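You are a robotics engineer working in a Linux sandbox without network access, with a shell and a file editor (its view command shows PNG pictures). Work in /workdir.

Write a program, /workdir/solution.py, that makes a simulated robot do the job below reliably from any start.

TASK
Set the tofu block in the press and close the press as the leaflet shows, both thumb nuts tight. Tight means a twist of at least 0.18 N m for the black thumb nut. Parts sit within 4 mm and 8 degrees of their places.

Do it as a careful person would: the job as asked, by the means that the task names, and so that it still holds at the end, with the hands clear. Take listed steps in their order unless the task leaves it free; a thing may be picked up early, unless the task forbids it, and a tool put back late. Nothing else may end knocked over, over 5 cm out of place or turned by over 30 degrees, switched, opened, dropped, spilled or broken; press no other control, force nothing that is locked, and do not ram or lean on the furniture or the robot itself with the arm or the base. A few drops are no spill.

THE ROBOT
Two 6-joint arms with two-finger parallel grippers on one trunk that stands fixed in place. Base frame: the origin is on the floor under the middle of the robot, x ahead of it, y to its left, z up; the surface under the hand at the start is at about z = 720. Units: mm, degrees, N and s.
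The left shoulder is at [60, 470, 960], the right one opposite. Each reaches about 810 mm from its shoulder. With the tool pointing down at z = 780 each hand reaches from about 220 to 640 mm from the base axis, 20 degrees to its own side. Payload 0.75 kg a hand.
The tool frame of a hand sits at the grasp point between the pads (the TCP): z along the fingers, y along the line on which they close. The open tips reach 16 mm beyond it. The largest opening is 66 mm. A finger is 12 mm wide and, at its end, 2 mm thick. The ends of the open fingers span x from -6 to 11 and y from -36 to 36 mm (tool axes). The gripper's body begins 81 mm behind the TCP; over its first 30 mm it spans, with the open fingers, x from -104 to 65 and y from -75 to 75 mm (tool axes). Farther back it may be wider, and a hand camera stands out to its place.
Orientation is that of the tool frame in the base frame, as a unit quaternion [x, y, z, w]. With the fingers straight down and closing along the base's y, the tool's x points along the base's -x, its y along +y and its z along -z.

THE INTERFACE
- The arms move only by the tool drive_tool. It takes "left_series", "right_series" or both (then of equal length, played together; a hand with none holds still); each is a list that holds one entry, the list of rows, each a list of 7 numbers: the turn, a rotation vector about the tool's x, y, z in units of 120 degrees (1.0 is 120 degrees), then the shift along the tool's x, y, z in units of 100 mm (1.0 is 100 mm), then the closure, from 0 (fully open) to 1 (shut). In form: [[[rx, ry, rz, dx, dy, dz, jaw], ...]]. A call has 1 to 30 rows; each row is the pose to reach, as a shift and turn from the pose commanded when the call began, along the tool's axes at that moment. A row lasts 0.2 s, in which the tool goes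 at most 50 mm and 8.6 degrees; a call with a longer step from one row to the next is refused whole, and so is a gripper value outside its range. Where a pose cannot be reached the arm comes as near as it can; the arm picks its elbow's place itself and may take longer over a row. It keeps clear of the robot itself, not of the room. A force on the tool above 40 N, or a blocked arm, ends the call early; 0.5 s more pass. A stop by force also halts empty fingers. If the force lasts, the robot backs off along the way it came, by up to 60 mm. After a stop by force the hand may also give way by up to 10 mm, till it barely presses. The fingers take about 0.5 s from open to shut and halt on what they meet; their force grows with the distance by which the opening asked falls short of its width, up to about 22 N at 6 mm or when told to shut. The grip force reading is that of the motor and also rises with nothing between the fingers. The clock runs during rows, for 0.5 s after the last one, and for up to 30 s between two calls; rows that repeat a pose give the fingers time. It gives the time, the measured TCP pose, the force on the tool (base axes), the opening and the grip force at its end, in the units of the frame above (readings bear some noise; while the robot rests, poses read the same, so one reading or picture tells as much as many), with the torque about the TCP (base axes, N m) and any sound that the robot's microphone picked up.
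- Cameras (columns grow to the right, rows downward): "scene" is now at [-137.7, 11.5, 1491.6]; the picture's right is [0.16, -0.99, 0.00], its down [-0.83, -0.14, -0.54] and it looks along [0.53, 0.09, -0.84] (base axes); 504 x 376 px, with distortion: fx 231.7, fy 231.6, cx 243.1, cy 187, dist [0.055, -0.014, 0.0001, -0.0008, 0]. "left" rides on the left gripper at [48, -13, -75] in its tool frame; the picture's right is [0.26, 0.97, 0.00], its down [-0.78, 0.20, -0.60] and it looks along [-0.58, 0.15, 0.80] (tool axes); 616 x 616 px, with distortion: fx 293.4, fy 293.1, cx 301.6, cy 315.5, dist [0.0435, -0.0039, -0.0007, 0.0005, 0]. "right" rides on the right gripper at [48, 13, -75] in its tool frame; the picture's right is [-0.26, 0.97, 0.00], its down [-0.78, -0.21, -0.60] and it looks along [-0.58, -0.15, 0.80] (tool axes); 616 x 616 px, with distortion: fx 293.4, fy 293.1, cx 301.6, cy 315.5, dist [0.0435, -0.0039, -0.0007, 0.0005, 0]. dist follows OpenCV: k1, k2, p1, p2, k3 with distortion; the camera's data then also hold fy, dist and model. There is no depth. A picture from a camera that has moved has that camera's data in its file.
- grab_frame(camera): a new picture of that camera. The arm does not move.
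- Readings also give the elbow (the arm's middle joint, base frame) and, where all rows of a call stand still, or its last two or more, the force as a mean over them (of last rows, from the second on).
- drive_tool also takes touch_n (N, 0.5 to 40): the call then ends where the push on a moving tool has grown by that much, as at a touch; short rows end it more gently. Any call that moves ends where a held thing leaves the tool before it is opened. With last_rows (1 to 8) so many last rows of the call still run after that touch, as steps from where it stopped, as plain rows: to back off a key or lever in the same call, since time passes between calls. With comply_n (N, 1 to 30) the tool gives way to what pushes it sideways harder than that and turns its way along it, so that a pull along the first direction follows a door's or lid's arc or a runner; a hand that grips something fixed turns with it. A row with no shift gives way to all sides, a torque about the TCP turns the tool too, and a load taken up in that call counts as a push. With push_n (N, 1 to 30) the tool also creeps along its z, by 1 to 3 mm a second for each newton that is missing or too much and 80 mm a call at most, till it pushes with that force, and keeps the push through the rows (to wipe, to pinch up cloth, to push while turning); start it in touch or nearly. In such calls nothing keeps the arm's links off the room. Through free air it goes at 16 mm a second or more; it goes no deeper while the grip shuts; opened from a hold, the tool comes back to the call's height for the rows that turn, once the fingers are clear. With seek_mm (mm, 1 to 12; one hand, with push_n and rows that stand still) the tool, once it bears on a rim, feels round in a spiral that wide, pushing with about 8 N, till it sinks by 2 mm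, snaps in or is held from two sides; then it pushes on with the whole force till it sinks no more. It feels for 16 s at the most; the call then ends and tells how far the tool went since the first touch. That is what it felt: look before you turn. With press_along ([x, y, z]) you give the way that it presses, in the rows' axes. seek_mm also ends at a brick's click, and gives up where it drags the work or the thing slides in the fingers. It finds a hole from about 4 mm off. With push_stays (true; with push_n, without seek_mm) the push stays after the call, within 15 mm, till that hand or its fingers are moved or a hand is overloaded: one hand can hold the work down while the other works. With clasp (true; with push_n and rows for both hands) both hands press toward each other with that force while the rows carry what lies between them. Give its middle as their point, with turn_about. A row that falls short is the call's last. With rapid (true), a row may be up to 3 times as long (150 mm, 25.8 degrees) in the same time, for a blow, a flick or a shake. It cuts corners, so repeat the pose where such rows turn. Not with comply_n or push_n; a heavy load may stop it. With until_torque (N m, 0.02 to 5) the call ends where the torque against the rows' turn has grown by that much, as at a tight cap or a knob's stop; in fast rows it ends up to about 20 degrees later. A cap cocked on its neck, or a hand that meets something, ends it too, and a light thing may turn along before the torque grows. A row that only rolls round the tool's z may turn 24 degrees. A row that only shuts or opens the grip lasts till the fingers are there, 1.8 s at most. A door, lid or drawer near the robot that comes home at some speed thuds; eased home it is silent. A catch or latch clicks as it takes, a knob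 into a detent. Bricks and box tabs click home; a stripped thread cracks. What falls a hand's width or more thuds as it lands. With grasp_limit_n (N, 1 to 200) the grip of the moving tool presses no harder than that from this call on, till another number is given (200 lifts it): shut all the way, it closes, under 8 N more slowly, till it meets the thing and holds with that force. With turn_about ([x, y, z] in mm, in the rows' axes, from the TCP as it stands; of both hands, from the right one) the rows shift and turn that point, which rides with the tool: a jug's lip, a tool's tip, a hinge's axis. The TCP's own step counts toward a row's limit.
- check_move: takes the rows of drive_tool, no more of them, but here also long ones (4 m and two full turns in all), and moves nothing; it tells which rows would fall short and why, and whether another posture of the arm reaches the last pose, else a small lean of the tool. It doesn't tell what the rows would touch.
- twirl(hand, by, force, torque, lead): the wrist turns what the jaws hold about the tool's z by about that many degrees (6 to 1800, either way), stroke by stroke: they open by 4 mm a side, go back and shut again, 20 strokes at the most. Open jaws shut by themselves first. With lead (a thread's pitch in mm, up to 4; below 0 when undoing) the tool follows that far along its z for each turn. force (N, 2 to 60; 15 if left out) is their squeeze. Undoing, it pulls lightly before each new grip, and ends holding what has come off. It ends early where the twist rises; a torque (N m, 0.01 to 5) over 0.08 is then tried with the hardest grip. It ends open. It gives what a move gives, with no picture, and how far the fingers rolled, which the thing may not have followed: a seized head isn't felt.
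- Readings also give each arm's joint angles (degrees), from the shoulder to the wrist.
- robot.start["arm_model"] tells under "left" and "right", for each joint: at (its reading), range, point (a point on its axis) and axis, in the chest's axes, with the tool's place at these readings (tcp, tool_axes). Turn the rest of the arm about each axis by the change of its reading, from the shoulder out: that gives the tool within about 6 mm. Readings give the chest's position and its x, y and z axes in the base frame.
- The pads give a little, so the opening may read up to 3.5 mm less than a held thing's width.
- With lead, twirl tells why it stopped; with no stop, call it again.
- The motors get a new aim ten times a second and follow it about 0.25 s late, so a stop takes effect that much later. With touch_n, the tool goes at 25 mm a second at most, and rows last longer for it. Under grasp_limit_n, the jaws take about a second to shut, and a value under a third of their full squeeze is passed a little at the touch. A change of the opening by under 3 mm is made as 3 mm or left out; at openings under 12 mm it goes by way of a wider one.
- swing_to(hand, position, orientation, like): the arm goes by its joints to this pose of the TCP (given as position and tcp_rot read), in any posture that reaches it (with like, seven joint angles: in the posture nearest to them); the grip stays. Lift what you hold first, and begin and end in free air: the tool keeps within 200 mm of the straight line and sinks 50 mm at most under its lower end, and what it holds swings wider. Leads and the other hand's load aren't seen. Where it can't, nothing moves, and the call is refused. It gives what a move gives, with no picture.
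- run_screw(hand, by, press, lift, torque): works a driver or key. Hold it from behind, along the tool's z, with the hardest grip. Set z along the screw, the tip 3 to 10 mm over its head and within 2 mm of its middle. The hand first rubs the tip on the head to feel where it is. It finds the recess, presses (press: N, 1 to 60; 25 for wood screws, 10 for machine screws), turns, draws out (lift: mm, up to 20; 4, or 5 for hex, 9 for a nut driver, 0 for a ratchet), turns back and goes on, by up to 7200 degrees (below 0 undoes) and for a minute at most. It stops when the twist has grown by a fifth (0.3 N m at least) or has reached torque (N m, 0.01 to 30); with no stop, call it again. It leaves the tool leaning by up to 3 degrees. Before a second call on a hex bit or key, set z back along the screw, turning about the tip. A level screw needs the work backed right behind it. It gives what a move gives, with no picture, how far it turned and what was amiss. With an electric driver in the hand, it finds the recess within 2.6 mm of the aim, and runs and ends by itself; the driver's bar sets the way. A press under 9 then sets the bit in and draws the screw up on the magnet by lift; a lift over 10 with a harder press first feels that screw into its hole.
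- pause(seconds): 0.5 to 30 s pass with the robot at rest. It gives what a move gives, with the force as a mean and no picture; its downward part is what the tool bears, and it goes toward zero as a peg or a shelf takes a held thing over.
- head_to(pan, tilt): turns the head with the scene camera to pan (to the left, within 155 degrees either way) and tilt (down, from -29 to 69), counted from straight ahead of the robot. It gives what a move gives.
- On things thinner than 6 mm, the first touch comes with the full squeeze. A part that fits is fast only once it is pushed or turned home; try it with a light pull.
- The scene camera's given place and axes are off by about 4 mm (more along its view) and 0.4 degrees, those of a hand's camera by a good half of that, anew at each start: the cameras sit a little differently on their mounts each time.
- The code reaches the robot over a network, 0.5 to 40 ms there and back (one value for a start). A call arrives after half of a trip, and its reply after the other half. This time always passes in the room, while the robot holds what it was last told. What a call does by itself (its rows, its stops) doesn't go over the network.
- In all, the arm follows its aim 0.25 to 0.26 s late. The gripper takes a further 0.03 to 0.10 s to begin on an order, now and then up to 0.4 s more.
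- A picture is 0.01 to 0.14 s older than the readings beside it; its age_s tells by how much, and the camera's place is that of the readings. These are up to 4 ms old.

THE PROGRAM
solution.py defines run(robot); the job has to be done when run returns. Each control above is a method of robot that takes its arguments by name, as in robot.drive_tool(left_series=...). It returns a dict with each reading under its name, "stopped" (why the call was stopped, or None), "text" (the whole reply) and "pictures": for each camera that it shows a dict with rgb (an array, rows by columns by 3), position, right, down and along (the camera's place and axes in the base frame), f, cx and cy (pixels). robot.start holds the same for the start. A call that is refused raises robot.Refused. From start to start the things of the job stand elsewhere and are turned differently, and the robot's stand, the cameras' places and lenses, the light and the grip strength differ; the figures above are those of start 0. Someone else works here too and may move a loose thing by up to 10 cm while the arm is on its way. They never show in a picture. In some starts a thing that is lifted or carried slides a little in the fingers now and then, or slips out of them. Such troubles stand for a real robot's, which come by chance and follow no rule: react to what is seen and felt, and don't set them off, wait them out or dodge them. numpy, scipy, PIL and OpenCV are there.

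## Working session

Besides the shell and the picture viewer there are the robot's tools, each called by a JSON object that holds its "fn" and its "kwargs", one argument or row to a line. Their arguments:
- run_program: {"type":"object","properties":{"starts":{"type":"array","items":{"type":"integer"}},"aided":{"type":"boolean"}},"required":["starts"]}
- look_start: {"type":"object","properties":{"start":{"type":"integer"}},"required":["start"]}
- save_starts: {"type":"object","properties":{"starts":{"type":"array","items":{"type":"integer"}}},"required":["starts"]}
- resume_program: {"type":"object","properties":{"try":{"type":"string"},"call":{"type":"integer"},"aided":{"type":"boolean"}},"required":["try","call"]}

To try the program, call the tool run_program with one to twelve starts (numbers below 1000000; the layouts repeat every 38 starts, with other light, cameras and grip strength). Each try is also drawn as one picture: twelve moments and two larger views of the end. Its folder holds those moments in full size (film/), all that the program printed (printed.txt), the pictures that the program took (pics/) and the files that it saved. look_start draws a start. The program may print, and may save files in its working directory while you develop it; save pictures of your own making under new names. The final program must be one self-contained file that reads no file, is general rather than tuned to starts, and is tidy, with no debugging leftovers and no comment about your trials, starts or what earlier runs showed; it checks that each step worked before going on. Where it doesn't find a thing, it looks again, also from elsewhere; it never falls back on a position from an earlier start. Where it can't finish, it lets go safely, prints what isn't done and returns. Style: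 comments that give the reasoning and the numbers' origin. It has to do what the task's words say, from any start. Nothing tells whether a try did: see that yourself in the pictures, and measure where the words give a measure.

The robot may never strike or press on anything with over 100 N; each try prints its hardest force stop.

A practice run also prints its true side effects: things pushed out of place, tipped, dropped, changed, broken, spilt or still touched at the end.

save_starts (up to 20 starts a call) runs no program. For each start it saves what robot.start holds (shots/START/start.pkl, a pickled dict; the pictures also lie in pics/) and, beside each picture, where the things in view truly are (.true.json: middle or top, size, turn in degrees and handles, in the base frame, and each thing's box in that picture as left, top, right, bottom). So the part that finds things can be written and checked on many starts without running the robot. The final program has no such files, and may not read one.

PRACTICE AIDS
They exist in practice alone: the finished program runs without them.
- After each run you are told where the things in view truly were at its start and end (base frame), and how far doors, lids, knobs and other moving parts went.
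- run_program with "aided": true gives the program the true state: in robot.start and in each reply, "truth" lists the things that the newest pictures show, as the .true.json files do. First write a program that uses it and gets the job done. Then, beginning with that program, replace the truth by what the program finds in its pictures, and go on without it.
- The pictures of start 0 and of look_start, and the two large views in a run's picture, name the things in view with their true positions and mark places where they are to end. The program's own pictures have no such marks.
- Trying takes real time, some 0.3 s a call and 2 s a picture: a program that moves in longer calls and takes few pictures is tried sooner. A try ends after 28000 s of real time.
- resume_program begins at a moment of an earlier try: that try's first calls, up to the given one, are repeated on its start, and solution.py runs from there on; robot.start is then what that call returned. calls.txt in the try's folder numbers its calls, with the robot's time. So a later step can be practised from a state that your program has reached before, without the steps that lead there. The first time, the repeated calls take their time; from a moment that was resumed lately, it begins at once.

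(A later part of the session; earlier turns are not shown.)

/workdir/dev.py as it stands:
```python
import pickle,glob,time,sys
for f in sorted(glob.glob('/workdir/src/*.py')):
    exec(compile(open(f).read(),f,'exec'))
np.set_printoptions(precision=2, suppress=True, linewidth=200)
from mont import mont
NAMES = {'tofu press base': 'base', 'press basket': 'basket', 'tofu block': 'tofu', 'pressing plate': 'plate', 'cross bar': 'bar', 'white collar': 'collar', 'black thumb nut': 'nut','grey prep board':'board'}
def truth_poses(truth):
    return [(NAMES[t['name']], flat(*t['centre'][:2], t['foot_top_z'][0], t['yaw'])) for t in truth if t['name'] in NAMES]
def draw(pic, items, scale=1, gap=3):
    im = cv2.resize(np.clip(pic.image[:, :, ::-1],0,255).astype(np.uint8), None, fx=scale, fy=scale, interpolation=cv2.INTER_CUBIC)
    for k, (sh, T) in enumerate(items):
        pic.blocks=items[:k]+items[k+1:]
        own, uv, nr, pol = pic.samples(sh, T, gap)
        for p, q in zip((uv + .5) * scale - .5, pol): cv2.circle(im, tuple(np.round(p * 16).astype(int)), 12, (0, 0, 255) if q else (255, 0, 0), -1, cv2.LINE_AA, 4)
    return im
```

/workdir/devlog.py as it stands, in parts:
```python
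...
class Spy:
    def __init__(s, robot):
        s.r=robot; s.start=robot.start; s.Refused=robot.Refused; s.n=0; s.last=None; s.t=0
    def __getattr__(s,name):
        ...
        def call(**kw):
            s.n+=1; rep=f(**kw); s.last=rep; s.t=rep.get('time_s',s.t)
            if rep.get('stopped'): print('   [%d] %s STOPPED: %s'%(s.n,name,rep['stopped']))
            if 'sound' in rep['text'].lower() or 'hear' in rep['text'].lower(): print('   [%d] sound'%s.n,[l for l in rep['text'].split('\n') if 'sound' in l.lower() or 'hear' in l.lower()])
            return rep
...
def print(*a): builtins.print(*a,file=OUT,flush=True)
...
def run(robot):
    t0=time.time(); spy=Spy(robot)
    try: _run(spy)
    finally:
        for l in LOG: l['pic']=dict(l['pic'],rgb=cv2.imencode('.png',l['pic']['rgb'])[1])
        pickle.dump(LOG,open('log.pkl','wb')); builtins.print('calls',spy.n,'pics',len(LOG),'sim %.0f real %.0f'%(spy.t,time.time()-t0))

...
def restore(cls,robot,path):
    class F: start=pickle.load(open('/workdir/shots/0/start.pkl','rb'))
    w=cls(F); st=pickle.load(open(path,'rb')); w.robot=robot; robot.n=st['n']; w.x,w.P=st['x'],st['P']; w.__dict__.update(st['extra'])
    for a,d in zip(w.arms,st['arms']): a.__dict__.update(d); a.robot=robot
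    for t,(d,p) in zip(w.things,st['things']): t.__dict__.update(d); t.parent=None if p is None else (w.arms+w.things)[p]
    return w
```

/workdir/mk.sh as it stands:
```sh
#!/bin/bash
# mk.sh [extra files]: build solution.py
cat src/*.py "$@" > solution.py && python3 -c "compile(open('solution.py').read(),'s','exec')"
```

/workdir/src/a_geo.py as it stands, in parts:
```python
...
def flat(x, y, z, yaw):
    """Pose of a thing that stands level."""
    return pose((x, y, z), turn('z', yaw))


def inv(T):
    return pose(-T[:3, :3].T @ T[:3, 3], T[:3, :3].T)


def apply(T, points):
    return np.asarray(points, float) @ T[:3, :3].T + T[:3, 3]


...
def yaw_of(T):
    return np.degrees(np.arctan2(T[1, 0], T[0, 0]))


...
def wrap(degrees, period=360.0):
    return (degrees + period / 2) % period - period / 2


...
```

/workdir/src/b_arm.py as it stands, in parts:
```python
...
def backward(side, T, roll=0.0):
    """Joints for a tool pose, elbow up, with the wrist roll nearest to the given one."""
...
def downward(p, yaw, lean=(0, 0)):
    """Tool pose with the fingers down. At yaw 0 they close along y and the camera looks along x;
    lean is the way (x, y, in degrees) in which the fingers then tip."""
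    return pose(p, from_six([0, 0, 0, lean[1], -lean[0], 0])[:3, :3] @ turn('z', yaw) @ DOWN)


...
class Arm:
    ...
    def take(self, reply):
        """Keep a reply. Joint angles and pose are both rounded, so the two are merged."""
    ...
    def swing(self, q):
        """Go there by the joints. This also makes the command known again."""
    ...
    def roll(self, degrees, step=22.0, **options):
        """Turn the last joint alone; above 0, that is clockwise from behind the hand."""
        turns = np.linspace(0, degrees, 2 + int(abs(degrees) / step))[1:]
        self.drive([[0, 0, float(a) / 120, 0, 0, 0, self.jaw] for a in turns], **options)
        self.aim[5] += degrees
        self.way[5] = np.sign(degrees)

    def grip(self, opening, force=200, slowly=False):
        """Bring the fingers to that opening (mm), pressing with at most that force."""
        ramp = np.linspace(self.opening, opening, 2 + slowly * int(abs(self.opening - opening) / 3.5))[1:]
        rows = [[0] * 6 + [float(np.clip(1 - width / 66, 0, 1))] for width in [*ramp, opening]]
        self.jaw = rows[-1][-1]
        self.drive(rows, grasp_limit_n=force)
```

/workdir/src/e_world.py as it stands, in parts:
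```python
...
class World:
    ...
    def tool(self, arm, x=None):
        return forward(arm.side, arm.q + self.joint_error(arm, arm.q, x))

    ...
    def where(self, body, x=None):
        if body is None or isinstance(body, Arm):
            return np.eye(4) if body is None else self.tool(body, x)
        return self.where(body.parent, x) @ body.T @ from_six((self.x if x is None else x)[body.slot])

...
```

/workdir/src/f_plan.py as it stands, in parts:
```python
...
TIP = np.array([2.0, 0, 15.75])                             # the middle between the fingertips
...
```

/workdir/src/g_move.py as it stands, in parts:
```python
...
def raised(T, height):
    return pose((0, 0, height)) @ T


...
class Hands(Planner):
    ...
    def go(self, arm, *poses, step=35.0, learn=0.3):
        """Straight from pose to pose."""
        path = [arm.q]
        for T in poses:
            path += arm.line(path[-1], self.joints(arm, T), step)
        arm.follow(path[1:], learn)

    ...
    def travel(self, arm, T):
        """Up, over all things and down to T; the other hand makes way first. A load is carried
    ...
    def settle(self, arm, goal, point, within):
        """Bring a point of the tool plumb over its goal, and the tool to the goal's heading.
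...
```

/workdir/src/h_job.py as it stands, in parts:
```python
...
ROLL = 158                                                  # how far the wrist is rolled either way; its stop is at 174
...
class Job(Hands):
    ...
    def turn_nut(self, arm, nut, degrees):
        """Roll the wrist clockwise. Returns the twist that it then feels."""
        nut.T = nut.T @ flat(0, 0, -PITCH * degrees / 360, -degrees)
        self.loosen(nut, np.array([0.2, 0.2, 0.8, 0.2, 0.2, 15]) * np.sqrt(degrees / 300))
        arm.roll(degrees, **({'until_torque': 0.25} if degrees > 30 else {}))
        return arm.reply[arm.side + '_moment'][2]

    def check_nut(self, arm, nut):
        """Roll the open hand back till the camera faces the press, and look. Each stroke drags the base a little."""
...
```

```bash
cd /workdir; grep -v -e settle -e twist -e "  pic" runs/024_start0/out.txt | cut -c1-200; grep twist runs/024_start0/out.txt | tail -22
```

```text
== base left 36 [439.  32. 729.]
   sink [ 0.54 -0.13  0.92] [-1.8, 3.0, 1.8]
   gripped 6.7 18.3
== search collar
== install basket left 6 [-34.  32.  43. 180.  -0.   0.]
   sink [-1.12  0.98 -1.13] [-0.8, 0.6, 0.7]
   gripped 2.2 22.1
   sink [-0.78  1.17  1.  ] [-2.6, 2.8, 2.0]
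== search collar
== seated basket [ 1.   1.  -0.4  0.1  0.1 -0. ]
== install tofu left 25 [  2.   0.  31.   0. 180.   0.]
   sink [ 0.76 -0.32  1.51] [1.1, -0.2, 1.4]
   gripped 46.4 8.4
   [93] drive_tool STOPPED: stopped in row 6 (left hand): the held thing left the tool; the commanded pose is now the measured one
== SETBACK the left arm was stopped: stopped in row 6 (left hand): the held thing left the tool; the commanded pose is now the measured one
== install tofu left 25 [  2.   0.  31.   0. 180.   0.]
   sink [-0.79 -0.85  0.43] [0.5, -0.4, 1.5]
   gripped 46.1 7.4
   sink [-1.1  -0.14 -3.28] [-3.7, 5.5, -1.4]
   sink [ 0.47 -0.24  0.82] [-3.7, 4.4, 1.9]
== search collar
== seated tofu [  -1.4   -1.    -1.7   -2.8    0.2 -179.8]
== install plate left 5 [ -2.   0.  26. 180.  -0.   0.]
   sink [-0.14 -0.53  0.37] [-1.0, 1.9, 1.3]
   gripped 15.0 21.4
   sink [ 0.36 -0.99  1.13] [-1.1, 1.0, 1.6]
== seated plate [-0.8 -0.6  0.1  0.6 -0.2 -0. ]
== install bar right 17 [   7.    0.   12.   -0. -162.   -0.]
   sink [-0.48  0.61 -1.  ] [-0.9, 0.2, 1.4]
   gripped 29.1 22.3
   sink [-0.97 -1.55 -5.14] [4.0, 4.0, 0.3]
   sink [0.83 0.64 2.35] [-2.6, -3.2, 0.1]
== search collar
== seated bar [  1.3  -1.   -0.1  -0.1  -0.8 179.9]
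== install collar right 21 [  2.   0.  19.   0. 180.   0.]
   sink [3.8  1.45 1.02] [-1.4, -1.1, 1.2]
   gripped 23.0 22.4
== SETBACK the collar is not where it was
   sink [4.74 2.5  2.47] [-2.4, -0.2, 1.5]
== install collar right 21 [  2.   0.  19.   0. 180.   0.]
   sink [-1.32  1.01 -0.07] [-2.9, -0.9, 1.6]
   gripped 23.0 22.3
== SETBACK the collar is not where it was
   sink [-1.07  0.55 -0.41] [-1.6, 0.3, 1.1]
== install collar right 21 [  2.   0.  19.   0. 180.   0.]
   sink [ 0.59 -1.28 -0.76] [-0.6, -0.5, 1.0]
   gripped 23.0 22.2
== SETBACK the collar is not where it was
   sink [ 1.2  -1.03  0.04] [-1.5, -1.0, 0.8]
== install collar right 21 [  2.   0.  19.   0. 180.   0.]
   sink [-0.47 -0.52 -0.06] [-1.8, -0.4, 1.7]
   gripped 23.0 21.9
== SETBACK the collar is not where it was
   sink [-0.19  0.94  0.32] [-1.2, 0.2, 2.1]
== install collar right 21 [  2.   0.  19.   0. 180.   0.]
   sink [ 0.05 -0.12 -0.53] [-1.4, -0.3, 1.6]
   gripped 23.0 21.9
== SETBACK the collar is not where it was
   sink [ 0.54  0.67 -0.45] [-1.8, -1.1, 2.2]
== install collar right 21 [  2.   0.  19.   0. 180.   0.]
   sink [-0.57  0.35 -0.3 ] [-2.0, 0.2, 2.4]
   gripped 23.0 22.1
== SETBACK the collar is not where it was
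   sink [0.19 1.4  0.38] [-1.8, 0.3, 1.6]
== install collar right 21 [  2.   0.  19.   0. 180.   0.]
   sink [ 0.7  -0.86 -0.67] [-2.4, -0.1, 0.9]
   gripped 23.0 21.8
== SETBACK the collar is not where it was
   sink [-0.78  0.3  -0.41] [-1.3, 0.1, 2.5]
== install collar right 21 [  2.   0.  19.   0. 180.   0.]
   sink [-0.19  0.95 -1.02] [-1.7, 0.0, 1.5]
   gripped 23.0 21.7
== SETBACK the collar is not where it was
   sink [-0.74 -0.2  -0.55] [-1.6, -0.3, 3.0]
== install collar right 21 [  2.   0.  19.   0. 180.   0.]
   sink [-2.03  1.28 -0.24] [-2.0, -0.9, 1.5]
   gripped 23.0 22.2
== SETBACK the collar is not where it was
   sink [ 0.22  0.27 -0.6 ] [-1.7, 0.0, 3.1]
== install collar right 21 [  2.   0.  19.   0. 180.   0.]
   sink [ 1.28 -0.26  1.54] [-2.4, 0.0, 1.3]
   gripped 23.0 22.1
== SETBACK the collar is not where it was
   sink [ 0.82 -0.13  0.81] [-2.0, -0.2, 1.5]
== install collar right 21 [  2.   0.  19.   0. 180.   0.]
   sink [-0.47 -0.47  0.18] [-1.8, -0.7, 1.0]
   gripped 23.0 22.3
== SETBACK the collar is not where it was
   sink [ 0.42 -0.95 -0.26] [-1.6, -0.6, 1.7]
== install collar right 21 [  2.   0.  19.   0. 180.   0.]
   sink [-0.8  -0.51 -0.62] [-1.8, -0.7, 1.5]
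   gripped 23.0 22.2
== SETBACK the collar is not where it was
   sink [ 1.33  0.29 -0.41] [-3.8, -1.4, 5.0]
== install collar right 21 [  2.   0.  19.   0. 180.   0.]
   sink [0.27 0.01 0.16] [-1.9, -0.5, 1.2]
   gripped 23.0 21.7
   sink [-1.2  -1.36 -9.9 ] [5.9, 7.4, 1.7]
   sink [ 0.56 -0.32  1.08] [-4.4, -3.4, 1.2]
== seated collar [  -0.3   -0.6    0.    -0.    -0.1 -104.1]
== aside collar right 19 [265.  16. 729.]
   sink [0.03 0.34 0.61] [-0.3, 1.0, 0.3]
   gripped 22.7 22.6
   sink [-1.59  0.82  3.67] [-1.1, -4.3, 9.8]
== install collar left 19 [ -2.   0.  19. 180.  -0.   0.]
   sink [ 1.67 -1.16  0.14] [-0.6, 0.7, 0.7]
   gripped 21.4 21.8
   sink [-0.23 -0.13  0.23] [1.0, 0.0, 1.4]
   sink [-0.37 -0.38  0.64] [-0.5, 0.8, 2.5]
== seated collar [ -0.9  -0.1   0.1   0.   -0.3 -14.8]
== install nut right 2 [  0.   0.  22.   0. 180.   0.]
   sink [ 3.35  2.84 -0.22] [-1.0, -2.2, 2.1]
   gripped 30.4 21.8
   sink [-0.32 -0.64  2.13] [-0.5, -2.6, 5.1]
   nut [-76.   -0.2 104.   -0.1  -0.5 159.9] [448.3  30.9  88.3]
== seated nut [  0.   -0.2   7.   -0.1  -0.5 159.9]
== install nut left 0 [  0.   0.  22. 180.  -0.   0.]
   sink [ 2.01 -4.54  3.52] [-0.3, 2.3, 0.9]
   gripped 30.4 21.9
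   sink [-0.26 -0.1   2.01] [0.1, 0.7, 9.4]
   nut [  76.1    0.1  103.9    0.1   -0.1 -109.9] [448.3  31.1  88.3]
== seated nut [   0.1    0.1    6.9    0.1   -0.1 -109.9]
== screw 1 98.3 left
   nut [  76.1    0.1  104.     0.1   -0.1 -109.9] [448.3  30.7  88.3]
   nut [ 76.1   0.2 102.8   0.   -0.  -49.3] [448.3  31.3  88.3]
   nut [ 76.    0.2 101.7   0.   -0.   10.8] [447.8  31.4  88.6]
   nut [ 76.    0.2 100.8  -0.   -0.   70.8] [447.7  31.3  88.6]
   nut [ 76.    0.3  99.7  -0.    0.  131.3] [448.   31.   88.4]
   nut [  76.1    0.2   98.9   -0.    -0.  -169. ] [447.8  30.5  88.3]
   nut [76.1  0.2 98.1  0.1  0.1 13.7] [448.3  30.7  88.2]
== screw -1 99.8 right
   nut [-75.9  -0.  104.3   0.   -0.4 160.2] [448.4  31.4  88.3]
   nut [ -76.    -0.1  103.3    0.5    0.3 -138.7] [448.4  31.5  88.3]
   nut [-76.   -0.1 102.    0.4   0.  -79.1] [448.5  31.4  88.3]
   nut [-76.   -0.1 101.    0.3  -0.2 -19.1] [448.5  31.3  88.2]
   nut [-76.   -0.2 100.    0.1  -0.4  41.1] [448.3  31.1  88.2]
== screw -1 None right
   nut [-76.   -0.1 100.1   0.2  -0.3  41.2] [448.3  31.1  88.1]
   nut [-76.1  -0.1  99.1   0.1  -0.4 112.8] [448.1  29.7  88.3]
   nut [-76.   -0.   97.7  -0.1  -0.5 167.7] [448.4  29.6  88.3]
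   nut [ -76.    -0.2   96.6    0.2    0.4 -137.5] [448.8  30.   88.4]
   nut [-76.   -0.   96.4  -0.1  -0.6 169.2] [448.8  30.   88.4]
== screw 1 None left
   nut [75.8  0.1 98.6  0.2  0.  14.3] [448.4  30.6  88.5]
   nut [  75.9    0.1   97.9    0.1    0.2 -103.5] [448.7  30.3  88.3]
   nut [  76.     0.    97.7    0.     0.2 -136.2] [448.9  30.   88.3]
== screw 1 None left
   nut [  76.     0.1   97.7    0.     0.1 -136.1] [448.8  29.6  88.3]
   nut [ 76.    0.1  97.4   0.1  -0.  116.2] [449.1  29.9  88.2]
The press is closed and both nuts are tight.
   twist 0.08 0.74 [-4.0, -4.1, 11.9]
   twist 0.3 1.32 [-3.4, -4.7, 12.9]
   twist 0.16 0.96 [-5.3, -6.6, 8.9]
   twist 0.37 1.82 [-3.0, -4.2, 12.7]
   twist 0.12 1.0 [-8.9, 8.7, 8.5]
   twist 0.07 1.18 [-7.1, 5.2, 8.9]
   twist 0.13 1.31 [-6.6, 6.1, 11.1]
   twist 0.16 0.71 [-6.5, 6.0, 13.4]
   twist 0.23 1.21 [-8.0, 6.0, 11.4]
   twist 0.21 0.89 [-5.1, 4.3, 11.9]
   twist 0.25 1.41 [-8.0, 6.3, 11.5]
   twist 0.25 1.28 [-5.6, 5.7, 14.6]
   twist 0.23 1.13 [-8.1, 5.5, 8.1]
   twist 0.13 1.1 [-6.6, 6.8, 7.8]
   twist 0.32 1.81 [-10.9, 8.6, 9.9]
   twist 0.14 1.06 [-5.7, 5.5, 14.9]
   twist 0.06 1.13 [-1.7, 2.5, 11.8]
   twist 0.16 1.15 [-4.5, 5.2, 10.0]
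   twist 0.03 0.61 [-2.6, 1.6, 9.2]
   twist 0.24 1.6 [-4.6, 4.6, 15.4]
   twist 0.11 1.09 [-0.8, 1.4, 8.4]
   twist 0.49 2.37 [-4.6, 5.3, 7.2]
```

View /workdir/runs/024_start0/film.png

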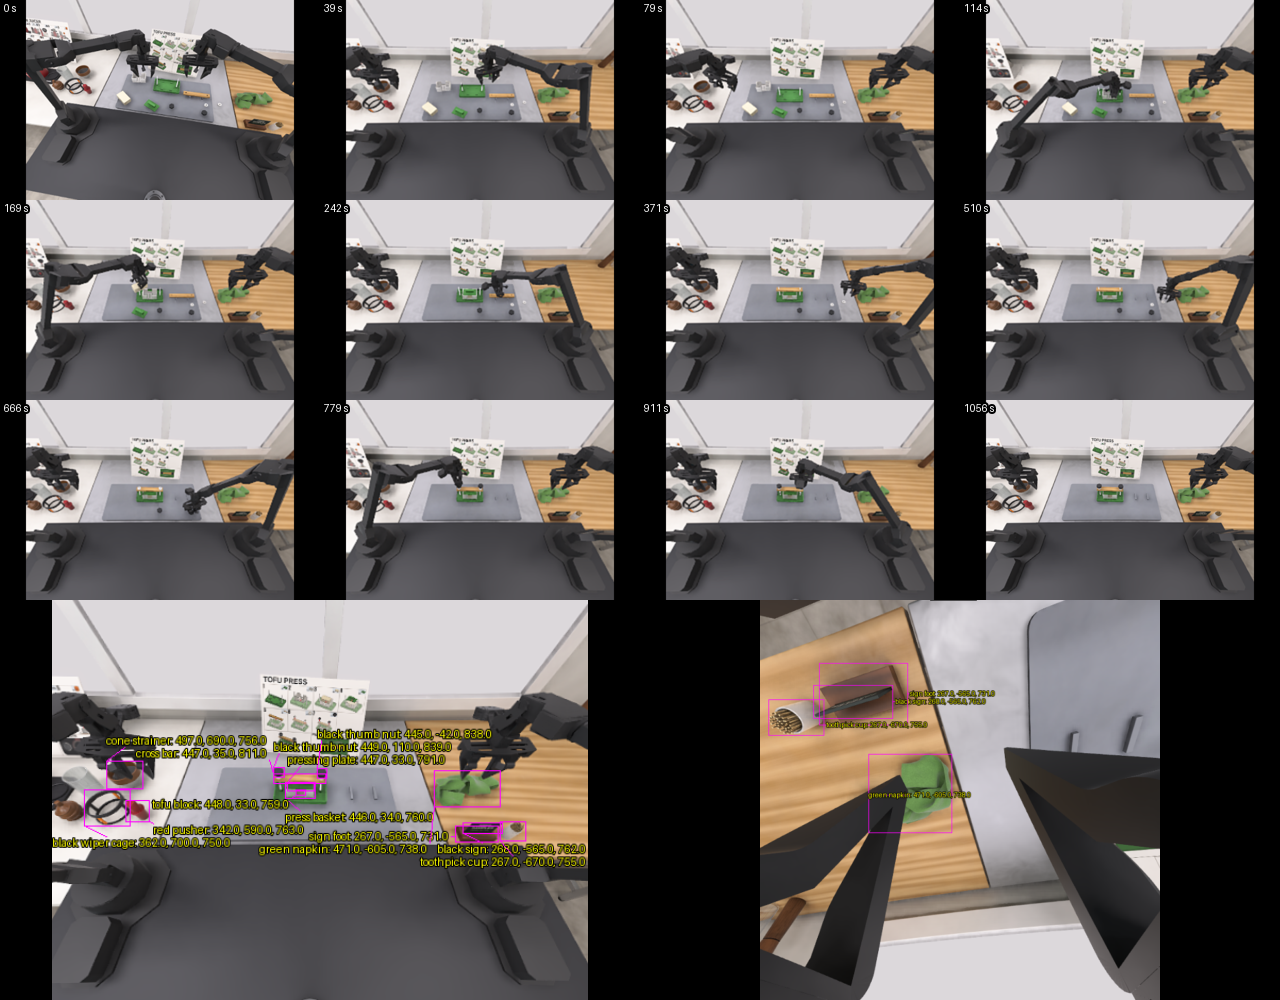

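```bash
cd /workdir && grep -e twist -e "== screw" -e "   nut " runs/024_start0/out.txt | tail -80 | cut -c1-100 | awk '{printf "%s%s", $0, (NR%2?"  |":"\n")}'; sed -n '84,100p' runs/024_start0/calls.txt | cut -c1-250; grep -n -A14 "== install tofu" runs/024_start0/out.txt | cut -c1-220 | head -50
```

```text
   twist 0.05 0.62 [3.2, 3.3, 7.6]  |   twist 0.02 0.75 [2.5, 3.0, 7.8]
   twist 0.04 0.86 [1.1, 3.0, 8.6]  |   twist 0.03 0.93 [3.4, 3.1, 9.4]
   twist 0.04 0.87 [3.3, 3.2, 10.1]  |   twist 0.04 0.53 [3.8, 3.8, 11.2]
   twist 0.04 0.72 [-1.3, -1.4, 5.5]  |   twist 0.02 0.72 [-1.5, -2.9, 5.6]
   twist 0.03 0.62 [-1.8, -2.6, 3.9]  |   twist 0.01 0.8 [0.7, -0.1, 9.3]
   twist 0.03 0.82 [1.5, 1.1, 11.4]  |   twist 0.03 0.83 [0.6, -0.3, 10.4]
   twist 0.04 0.23 [-0.7, -1.1, 7.4]  |   nut [-76.1  -0.1  99.1   0.1  -0.4 112.8] [448.1  29.7  88.3]
   twist 0.04 0.58 [0.0, -1.4, 6.2]  |   twist 0.05 0.37 [0.4, 1.4, 11.9]
   twist 0.02 0.58 [-1.2, -3.0, 12.7]  |   twist 0.03 0.9 [-2.5, -2.3, 13.2]
   twist 0.01 0.65 [-7.7, -7.2, 7.6]  |   twist 0.01 0.78 [-2.7, -3.8, 10.6]
   twist 0.02 0.55 [-4.4, -5.7, 13.0]  |   twist 0.01 0.68 [-2.2, -2.8, 12.0]
   twist 0.06 0.48 [-2.7, -3.4, 10.6]  |   twist 0.03 0.68 [0.1, 0.3, 11.7]
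   twist 0.05 0.6 [-5.2, -3.7, 7.8]  |   twist 0.05 0.59 [-0.2, 0.7, 11.0]
   twist 0.03 0.78 [-2.7, -2.2, 8.4]  |   twist 0.04 0.39 [-1.3, 0.2, 11.1]
   twist 0.03 0.62 [-0.8, 0.8, 6.0]  |   twist 0.09 0.62 [1.2, 1.3, 13.3]
   twist 0.04 0.29 [0.6, 0.5, 7.9]  |   nut [-76.   -0.   97.7  -0.1  -0.5 167.7] [448.4  29.6  88.3]
   twist 0.06 0.85 [-3.2, -5.3, 12.9]  |   twist 0.04 0.71 [-1.6, -3.0, 15.4]
   twist 0.05 1.01 [-1.2, -1.8, 14.9]  |   twist 0.03 0.71 [-8.9, -9.3, 8.3]
   twist 0.06 1.02 [-7.0, -8.6, 11.1]  |   twist 0.06 0.49 [-6.2, -6.9, 12.8]
   twist 0.03 0.81 [-7.1, -7.9, 9.2]  |   twist 0.01 0.82 [-8.7, -9.7, 8.5]
   twist 0.07 0.93 [-6.8, -7.2, 7.3]  |   twist 0.02 0.47 [-4.8, -4.6, 8.5]
   twist 0.02 0.59 [-5.6, -6.1, 7.2]  |   twist 0.02 0.64 [-2.4, -1.5, 12.8]
   twist 0.02 0.72 [-4.1, -3.7, 11.6]  |   twist 0.03 0.91 [-3.3, -2.6, 4.2]
   twist 0.07 0.71 [-4.9, -5.6, 5.5]  |   twist 0.02 0.41 [-1.1, -0.8, 7.8]
   twist 0.01 0.62 [-1.5, -1.1, 6.2]  |   nut [ -76.    -0.2   96.6    0.2    0.4 -137.5] [448.8  30.   88.4]
   twist 0.08 0.74 [-4.0, -4.1, 11.9]  |   twist 0.3 1.32 [-3.4, -4.7, 12.9]
   twist 0.16 0.96 [-5.3, -6.6, 8.9]  |   twist 0.37 1.82 [-3.0, -4.2, 12.7]
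   nut [-76.   -0.   96.4  -0.1  -0.6 169.2] [448.8  30.   88.4]  |== screw 1 None left
   nut [75.8  0.1 98.6  0.2  0.  14.3] [448.4  30.6  88.5]  |   twist 0.12 1.0 [-8.9, 8.7, 8.5]
   twist 0.07 1.18 [-7.1, 5.2, 8.9]  |   twist 0.13 1.31 [-6.6, 6.1, 11.1]
   twist 0.16 0.71 [-6.5, 6.0, 13.4]  |   twist 0.23 1.21 [-8.0, 6.0, 11.4]
   twist 0.21 0.89 [-5.1, 4.3, 11.9]  |   twist 0.25 1.41 [-8.0, 6.3, 11.5]
   twist 0.25 1.28 [-5.6, 5.7, 14.6]  |   twist 0.23 1.13 [-8.1, 5.5, 8.1]
   nut [  75.9    0.1   97.9    0.1    0.2 -103.5] [448.7  30.3  88.3]  |   twist 0.13 1.1 [-6.6, 6.8, 7.8]
   twist 0.32 1.81 [-10.9, 8.6, 9.9]  |   nut [  76.     0.    97.7    0.     0.2 -136.2] [448.9  30.   88.3]
== screw 1 None left  |   nut [  76.     0.1   97.7    0.     0.1 -136.1] [448.8  29.6  88.3]
   twist 0.14 1.06 [-5.7, 5.5, 14.9]  |   twist 0.06 1.13 [-1.7, 2.5, 11.8]
   twist 0.16 1.15 [-4.5, 5.2, 10.0]  |   twist 0.03 0.61 [-2.6, 1.6, 9.2]
   twist 0.24 1.6 [-4.6, 4.6, 15.4]  |   twist 0.11 1.09 [-0.8, 1.4, 8.4]
   twist 0.49 2.37 [-4.6, 5.3, 7.2]  |   nut [ 76.    0.1  97.4   0.1  -0.  116.2] [449.1  29.9  88.2]
84 131.1 s grab_frame
85 132.2 s drive_tool
86 134.1 s drive_tool
87 134.2 s grab_frame
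88 135.3 s drive_tool
89 137.2 s drive_tool
90 140.0 s drive_tool
91 141.6 s drive_tool
92 141.6 s grab_frame
93 144.0 s drive_tool
94 145.1 s drive_tool
95 146.9 s drive_tool
96 147.8 s drive_tool
97 147.8 s grab_frame
98 149.0 s drive_tool
99 150.0 s drive_tool
100 151.6 s drive_tool
45:== install tofu left 25 [  2.   0.  31.   0. 180.   0.]
46-  pic23 [84] l z855 boar1.00 tofu1.00
47-  pic24 [87] l z790 boar0.99 tofu0.99
48-   settle [1.11 0.38 0.08] z 1.1
49-   sink [ 0.76 -0.32  1.51] [1.1, -0.2, 1.4]
50-   gripped 46.4 8.4
51-  pic25 [92] l z790 boar0.99 tofu0.93 | held [   1.7   -0.4   31.9    0.  -179.1   -1.5] rel [270.8 122.9  29.  -37.4   1.8] true [269.9 124.7  30.  -37. ]
52-   [93] drive_tool STOPPED: stopped in row 6 (left hand): the held thing left the tool; the commanded pose is now the measured one
53-== SETBACK the left arm was stopped: stopped in row 6 (left hand): the held thing left the tool; the commanded pose is now the measured one
54-  pic26 [97] l z959 boar0.97 tofu1.00
55:== install tofu left 25 [  2.   0.  31.   0. 180.   0.]
56-  pic27 [101] l z856 boar1.00 tofu1.00
57-  pic28 [104] l z793 boar1.00 tofu0.99
58-   settle [ 2.22 -2.18 -0.21] z 3.7
59-   settle [-3.94  2.27  0.22] z 2.7
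60-   settle [ 0.42  0.1  -0.18] z 2.3
61-   sink [-0.79 -0.85  0.43] [0.5, -0.4, 1.5]
62-   gripped 46.1 7.4
63-  pic29 [111] l z792 boar1.00 tofu0.89 | held [   0.6   -0.4   31.1    0.1 -179.5   -2.8] rel [265.5 116.7  31.2 -38.6   2.7] true [265.  118.6  32.  -38. ]
64-  pic30 [114] l z838 base0.99 boar0.76 bar1.00 plat1.00 tofu0.88 coll0.95 | held [   0.7   -0.4   31.1    0.  -179.7   -3.2] rel [ 4.1  2.1 77.3  0.2  1.4] true [ 3.   1.1 77.   1. ]
65-  pic31 [116] l z816 base0.97 boar0.77 bar0.99 tofu0.83 bask0.97 coll0.79 | held [   0.6   -0.4   31.1    0.1 -179.8   -3.3] rel [ 2.  -0.  55.8  0.1  0.8] true [ 1. -1. 56.  0.]
66-   settle [0.05 2.   0.08] z -5.2
67-   settle [-0.51  1.6   0.03] z -7.5
68-   settle [0.42 0.28 0.06] z -7.9
69-  pic32 [119] l z814 base0.97 boar0.77 bar0.99 tofu0.86 bask0.98 coll0.89 | held [   0.7   -0.4   31.1    0.1 -179.8   -3.4] rel [ 0.4 -0.1 53.2  0.   0.5] true [ 0. -1. 54.  0.]
```

```bash
cd /workdir && grep -n -A16 "== install collar right" runs/024_start0/out.txt | grep -v settle | cut -c1-220 | head -24; ls runs/024_start0 runs/024_start0/film; ls -la --time-style=full-iso runs/024_start0/pics | awk '{print $7,$9}' | sed -n '4,200p' | grep png | awk 'NR%6==0' | tr '\n' ' '
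```

```text
126:== install collar right 21 [  2.   0.  19.   0. 180.   0.]
127-  pic55 [196] r z819 boar0.98 coll0.76 coll0.98
128-  pic56 [199] r z755 boar1.00 coll0.67
130-   sink [3.8  1.45 1.02] [-1.4, -1.1, 1.2]
131-   gripped 23.0 22.4
132-  pic57 [204] r z769 boar1.00 coll0.61! coll0.97 | held [  5.4   1.8  20.3  -0.7 179.3   0.5] rel [-408.2   46.9   19.2   84.6    0.5] true [-405.8   43.9   21.   -11. ]
133-  pic58 [205] r z769 boar1.00 coll0.28! coll0.97 | held [  5.4   1.8  20.3  -0.7 179.3   0.5] rel [-408.1   46.7   19.2   84.5    0.5] true [-405.8   43.9   21.   -11. ]
134-== SETBACK the collar is not where it was
135-   sink [4.74 2.5  2.47] [-2.4, -0.2, 1.5]
136-  pic59 [212] r z805 boar0.97 coll0.75 coll0.98
137:== install collar right 21 [  2.   0.  19.   0. 180.   0.]
138-  pic60 [216] r z817 boar0.96 coll0.77 coll0.98
139-  pic61 [219] r z753 boar1.00 coll0.65
141-   sink [-1.32  1.01 -0.07] [-2.9, -0.9, 1.6]
142-   gripped 23.0 22.3
143-  pic62 [224] r z768 boar1.00 coll0.42! coll0.95 | held [   0.6    0.7   19.2    0.6 -179.7   -0.2] rel [-404.7   43.9   19.4   80.     0.6] true [-403.8   41.    21.   -11. ]
144-  pic63 [225] r z768 boar1.00 coll0.44! coll0.95 | held [   0.6    0.7   19.2    0.6 -179.7   -0.2] rel [-404.7   44.    19.3   80.     0.6] true [-403.8   42.    21.   -11. ]
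145-== SETBACK the collar is not where it was
146-   sink [-1.07  0.55 -0.41] [-1.6, 0.3, 1.1]
147-  pic64 [232] r z798 boar0.98 coll0.77 coll1.00
148:== install collar right 21 [  2.   0.  19.   0. 180.   0.]
149-  pic65 [236] r z818 boar0.96 coll0.77 coll0.94
150-  pic66 [239] r z754 boar1.00 coll0.65 coll1.00
153-   sink [ 0.59 -1.28 -0.76] [-0.6, -0.5, 1.0]
runs/024_start0:
calls.txt
film
film.png
log.pkl
out.txt
pics
printed.txt
solution.py

runs/024_start0/film:
00_0s.png
01_39s.png
02_79s.png
03_114s.png
04_169s.png
05_242s.png
06_371s.png
07_510s.png
08_666s.png
09_779s.png
10_911s.png
11_1056s.png
00:00:00.000000000 008_left.png 00:00:00.000000000 023_right.png 00:00:00.000000000 041_left.png 00:00:00.000000000 077_left.png 00:00:00.000000000 098_right.png 00:00:00.000000000 124_left.png 00:00:00.000000000 146_left.png 00:00:00.000000000 172_left.png 00:00:00.000000000 191_right.png 00:00:00.000000000 216_right.png 00:00:00.000000000 236_right.png 00:00:00.000000000 265_right.png 00:00:00.000000000 291_right.png 00:00:00.000000000 316_right.png 00:00:00.000000000 342_right.png 00:00:00.000000000 365_right.png 
```

```bash
cd /workdir && python3 show.py 024 3 0.8 "[25,26,27,56,57,58]" 1 && cp v/a.png v/b.png && python3 show.py 024 3 2.2 "[56,57,62]" 0 "200,180,420,420"
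```

```text
(no output)
```

View /workdir/v/b.png

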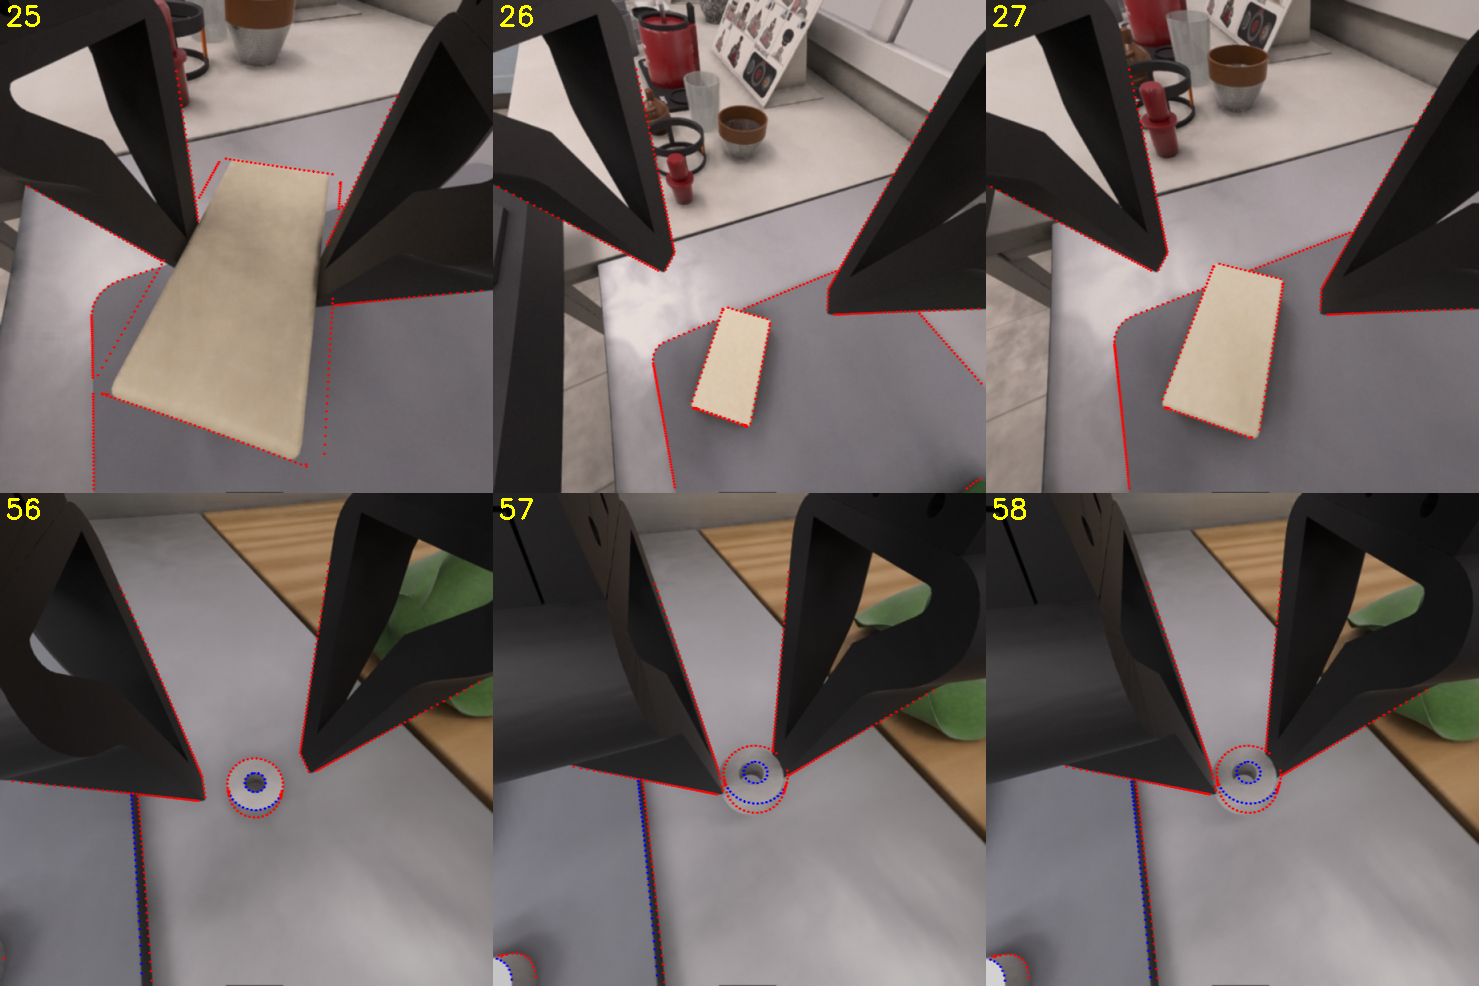

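View /workdir/v/a.png

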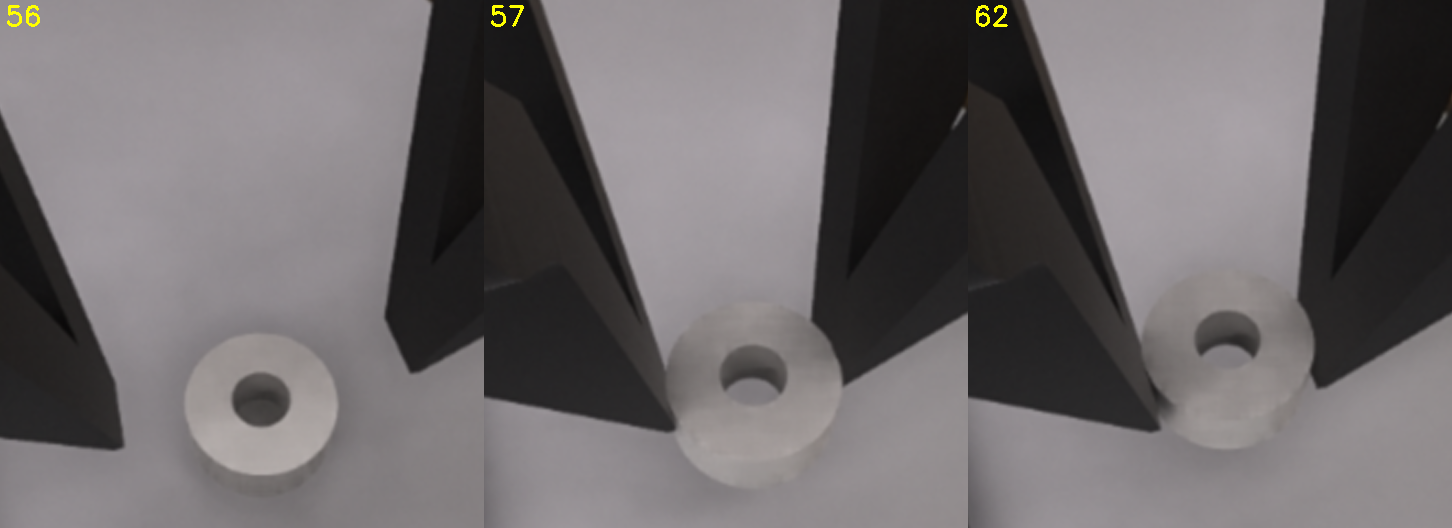

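```bash
cd /workdir && python3 - <<'EOF'
s=open('devlog.py').read()
s=s.replace("s.n=0; s.last=None; s.t=0","s.n=0; s.last=None; s.t=0; s.real={}; s.trace=open('trace.txt','w')")
s=s.replace("s.n+=1; rep=f(**kw); s.last=rep; s.t=rep.get('time_s',s.t)","""s.n+=1; t0=time.time(); rep=f(**kw); s.last=rep; s.t=rep.get('time_s',s.t); s.real[name]=s.real.get(name,0)+time.time()-t0
            side='left' if 'left_series' in kw or kw.get('hand')=='left' else 'right'
            if name=='drive_tool': s.trace.write('%d %.1f real %.1f %s rows %d %s F %s M %s open %s grip %s pics %d\\n'%(s.n,s.t,time.time()-t0,side,len(kw[side+'_series'][0]),rep[side+'_position'],rep[side+'_force'],rep[side+'_moment'],rep[side+'_opening'],rep[side+'_grip_force'],len(rep.get('pictures') or {}))); s.trace.flush()""")
s=s.replace("'sim %.0f real %.0f'%(spy.t,time.time()-t0))","'sim %.0f real %.0f cpu %.0f'%(spy.t,time.time()-t0,time.process_time()),{k:round(v) for k,v in spy.real.items()})")
open('devlog.py','w').write(s)
EOF
cat > exp10.py <<'EOF'

def run(robot):
    w=restore(Job,robot,'/workdir/runs/023_start15/ck_both.pkl'); a=w.left
    def probe(nut,limit,step,most):
        def over():
            T = downward(apply(w.where(nut), (0, 0, 6 + TIP[2])), 0)
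            return T @ flat(0, 0, 0, -backward(a.side, T)[5])
        print('== probe',nut.post)
        w.travel(a, raised(over(), 45)); a.grip(52); w.check_nut(a,nut)
        w.go(a, over(), step=8, learn=0); w.settle(a, over(), TIP * [0, 1, 1], 0.8)
        a.roll(wrap(yaw_of(inv(w.tool(a)) @ w.where(nut)) + a.q[5] + ROLL - 30, 60) - ROLL + 30 - a.q[5]); a.grip(0)
        w.go(a, raised(w.tool(a), -4), step=4, learn=0); q0=a.q[5]
        while a.q[5]-q0<most:
            t=w.turn_nut(a,nut,step); f=a.reply['left_force']; lag=a.aim[5]-a.q[5]; a.take(robot.pause(seconds=0.5))
            print('  %5.1f tw %.2f lag %.2f | after pause %.2f lag %.2f'%(a.q[5]-q0,t,lag,a.reply['left_moment'][2],a.aim[5]-a.q[5]),f,a.opening)
            if t>limit: break
        a.grip(52); w.check_nut(a,nut); w.go(a, raised(w.tool(a), 60), step=15)
    w.go(a, raised(w.tool(a), 60), step=15); a.swing(a.q)
    A,B=sorted(w.nuts,key=lambda n:-n.post)
    probe(B,0.33,12,270); probe(A,0.6,10,270); probe(B,0.6,8,150); probe(A,0.8,8,150)
EOF
./mk.sh exp10.py devlog.py
```

```text
(no output)
```

{"fn": "resume_program", "kwargs": {
  "try": "023_start15",
  "call": 379,
  "aided": true
}}

```text
start 15: the program crashed; ended at 637 s after 129 calls; force stops 0; side effects: none; picture: runs/025_start15/film.png
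truly, at the start (base frame, mm): press basket middle [387.0, 330.0, 752.0], turned -90.0 degrees; tofu block middle [281.0, 257.0, 747.0], turned -178.0 degrees; pressing plate middle [485.0, 320.0, 743.0], turned 61.0 degrees; cross bar middle [387.0, -105.0, 745.0], turned -90.0 degrees; white collar middle [279.0, -225.0, 731.0], turned 22.0 degrees; white collar middle [265.0, 176.0, 734.0], turned -55.0 degrees; black thumb nut middle [281.0, 53.0, 740.0], turned -70.0 degrees; black thumb nut middle [301.0, -7.0, 740.0], turned 121.0 degrees; grey prep board middle [357.0, 120.0, 729.0], turned -90.0 degrees; tofu press base middle [437.0, 120.0, 782.0], turned -90.0 degrees
truly, at the end (base frame, mm): press basket middle [449.0, 119.0, 760.0], turned -87.0 degrees; tofu block middle [451.0, 118.0, 759.0], turned 93.0 degrees; pressing plate middle [450.0, 120.0, 791.0], turned 93.0 degrees; cross bar middle [448.0, 120.0, 811.0], turned -87.0 degrees; black thumb nut middle [444.0, 195.0, 839.0], turned 99.0 degrees; black thumb nut middle [453.0, 43.0, 838.0], turned -43.0 degrees; tofu press base middle [448.0, 119.0, 782.0], turned -87.0 degrees; grey prep board middle [357.0, 120.0, 729.0], turned -90.0 degrees; black sign middle [218.0, -465.0, 762.0], turned -90.0 degrees; tofu press leaflet middle [689.0, 81.0, 853.0], turned -90.0 degrees; sign foot middle [217.0, -465.0, 731.0], turned -90.0 degrees; toothpick cup middle [217.0, -570.0, 755.0], turned 90.0 degrees; green napkin middle [421.0, -505.0, 738.0], its own corners [[493.0, -627.0, 721.0], [466.0, -537.0, 721.0], [360.0, -457.0, 722.0], [491.0, -521.0, 721.0]], 21% lying open
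calls 508 pics 5 sim 636 real 341 cpu 3 {'drive_tool': 189, 'swing_to': 1, 'grab_frame': 7, 'pause': 141}
Traceback (most recent call last):
  File "solution.py", line 1692, in run
    try: _run(spy)
         ~~~~^^^^^
  File "solution.py", line 1643, in run
    probe(B,0.33,12,270); probe(A,0.6,10,270); probe(B,0.6,8,150); probe(A,0.8,8,150)
                                               ~~~~~^^^^^^^^^^^^^
  File "solution.py", line 1637, in probe
    t=w.turn_nut(a,nut,step); f=a.reply['left_force']; lag=a.aim[5]-a.q[5]; a.take(robot.pause(seconds=0.5))
  File "solution.py", line 1515, in turn_nut
    arm.roll(degrees, **({'until_torque': 0.25} if degrees > 30 else {}))
    ~~~~~~~~^^^^^^^^^^^^^^^^^^^^^^^^^^^^^^^^^^^^^^^^^^^^^^^^^^^^^^^^^^^^^
  File "solution.py", line 230, in roll
    self.drive([[0, 0, float(a) / 120, 0, 0, 0, self.jaw] for a in turns], **options)
    ~~~~~~~~~~^^^^^^^^^^^^^^^^^^^^^^^^^^^^^^^^^^^^^^^^^^^^^^^^^^^^^^^^^^^^^^^^^^^^^^^
  File "solution.py", line 183, in drive
    raise Setback('the %s arm was stopped: %s' % (self.side, self.reply['stopped']))
<run_path>.Setback: the left arm was stopped: stopped in row 1 (left hand): the held thing left the tool; the commanded pose is now the measured one
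```

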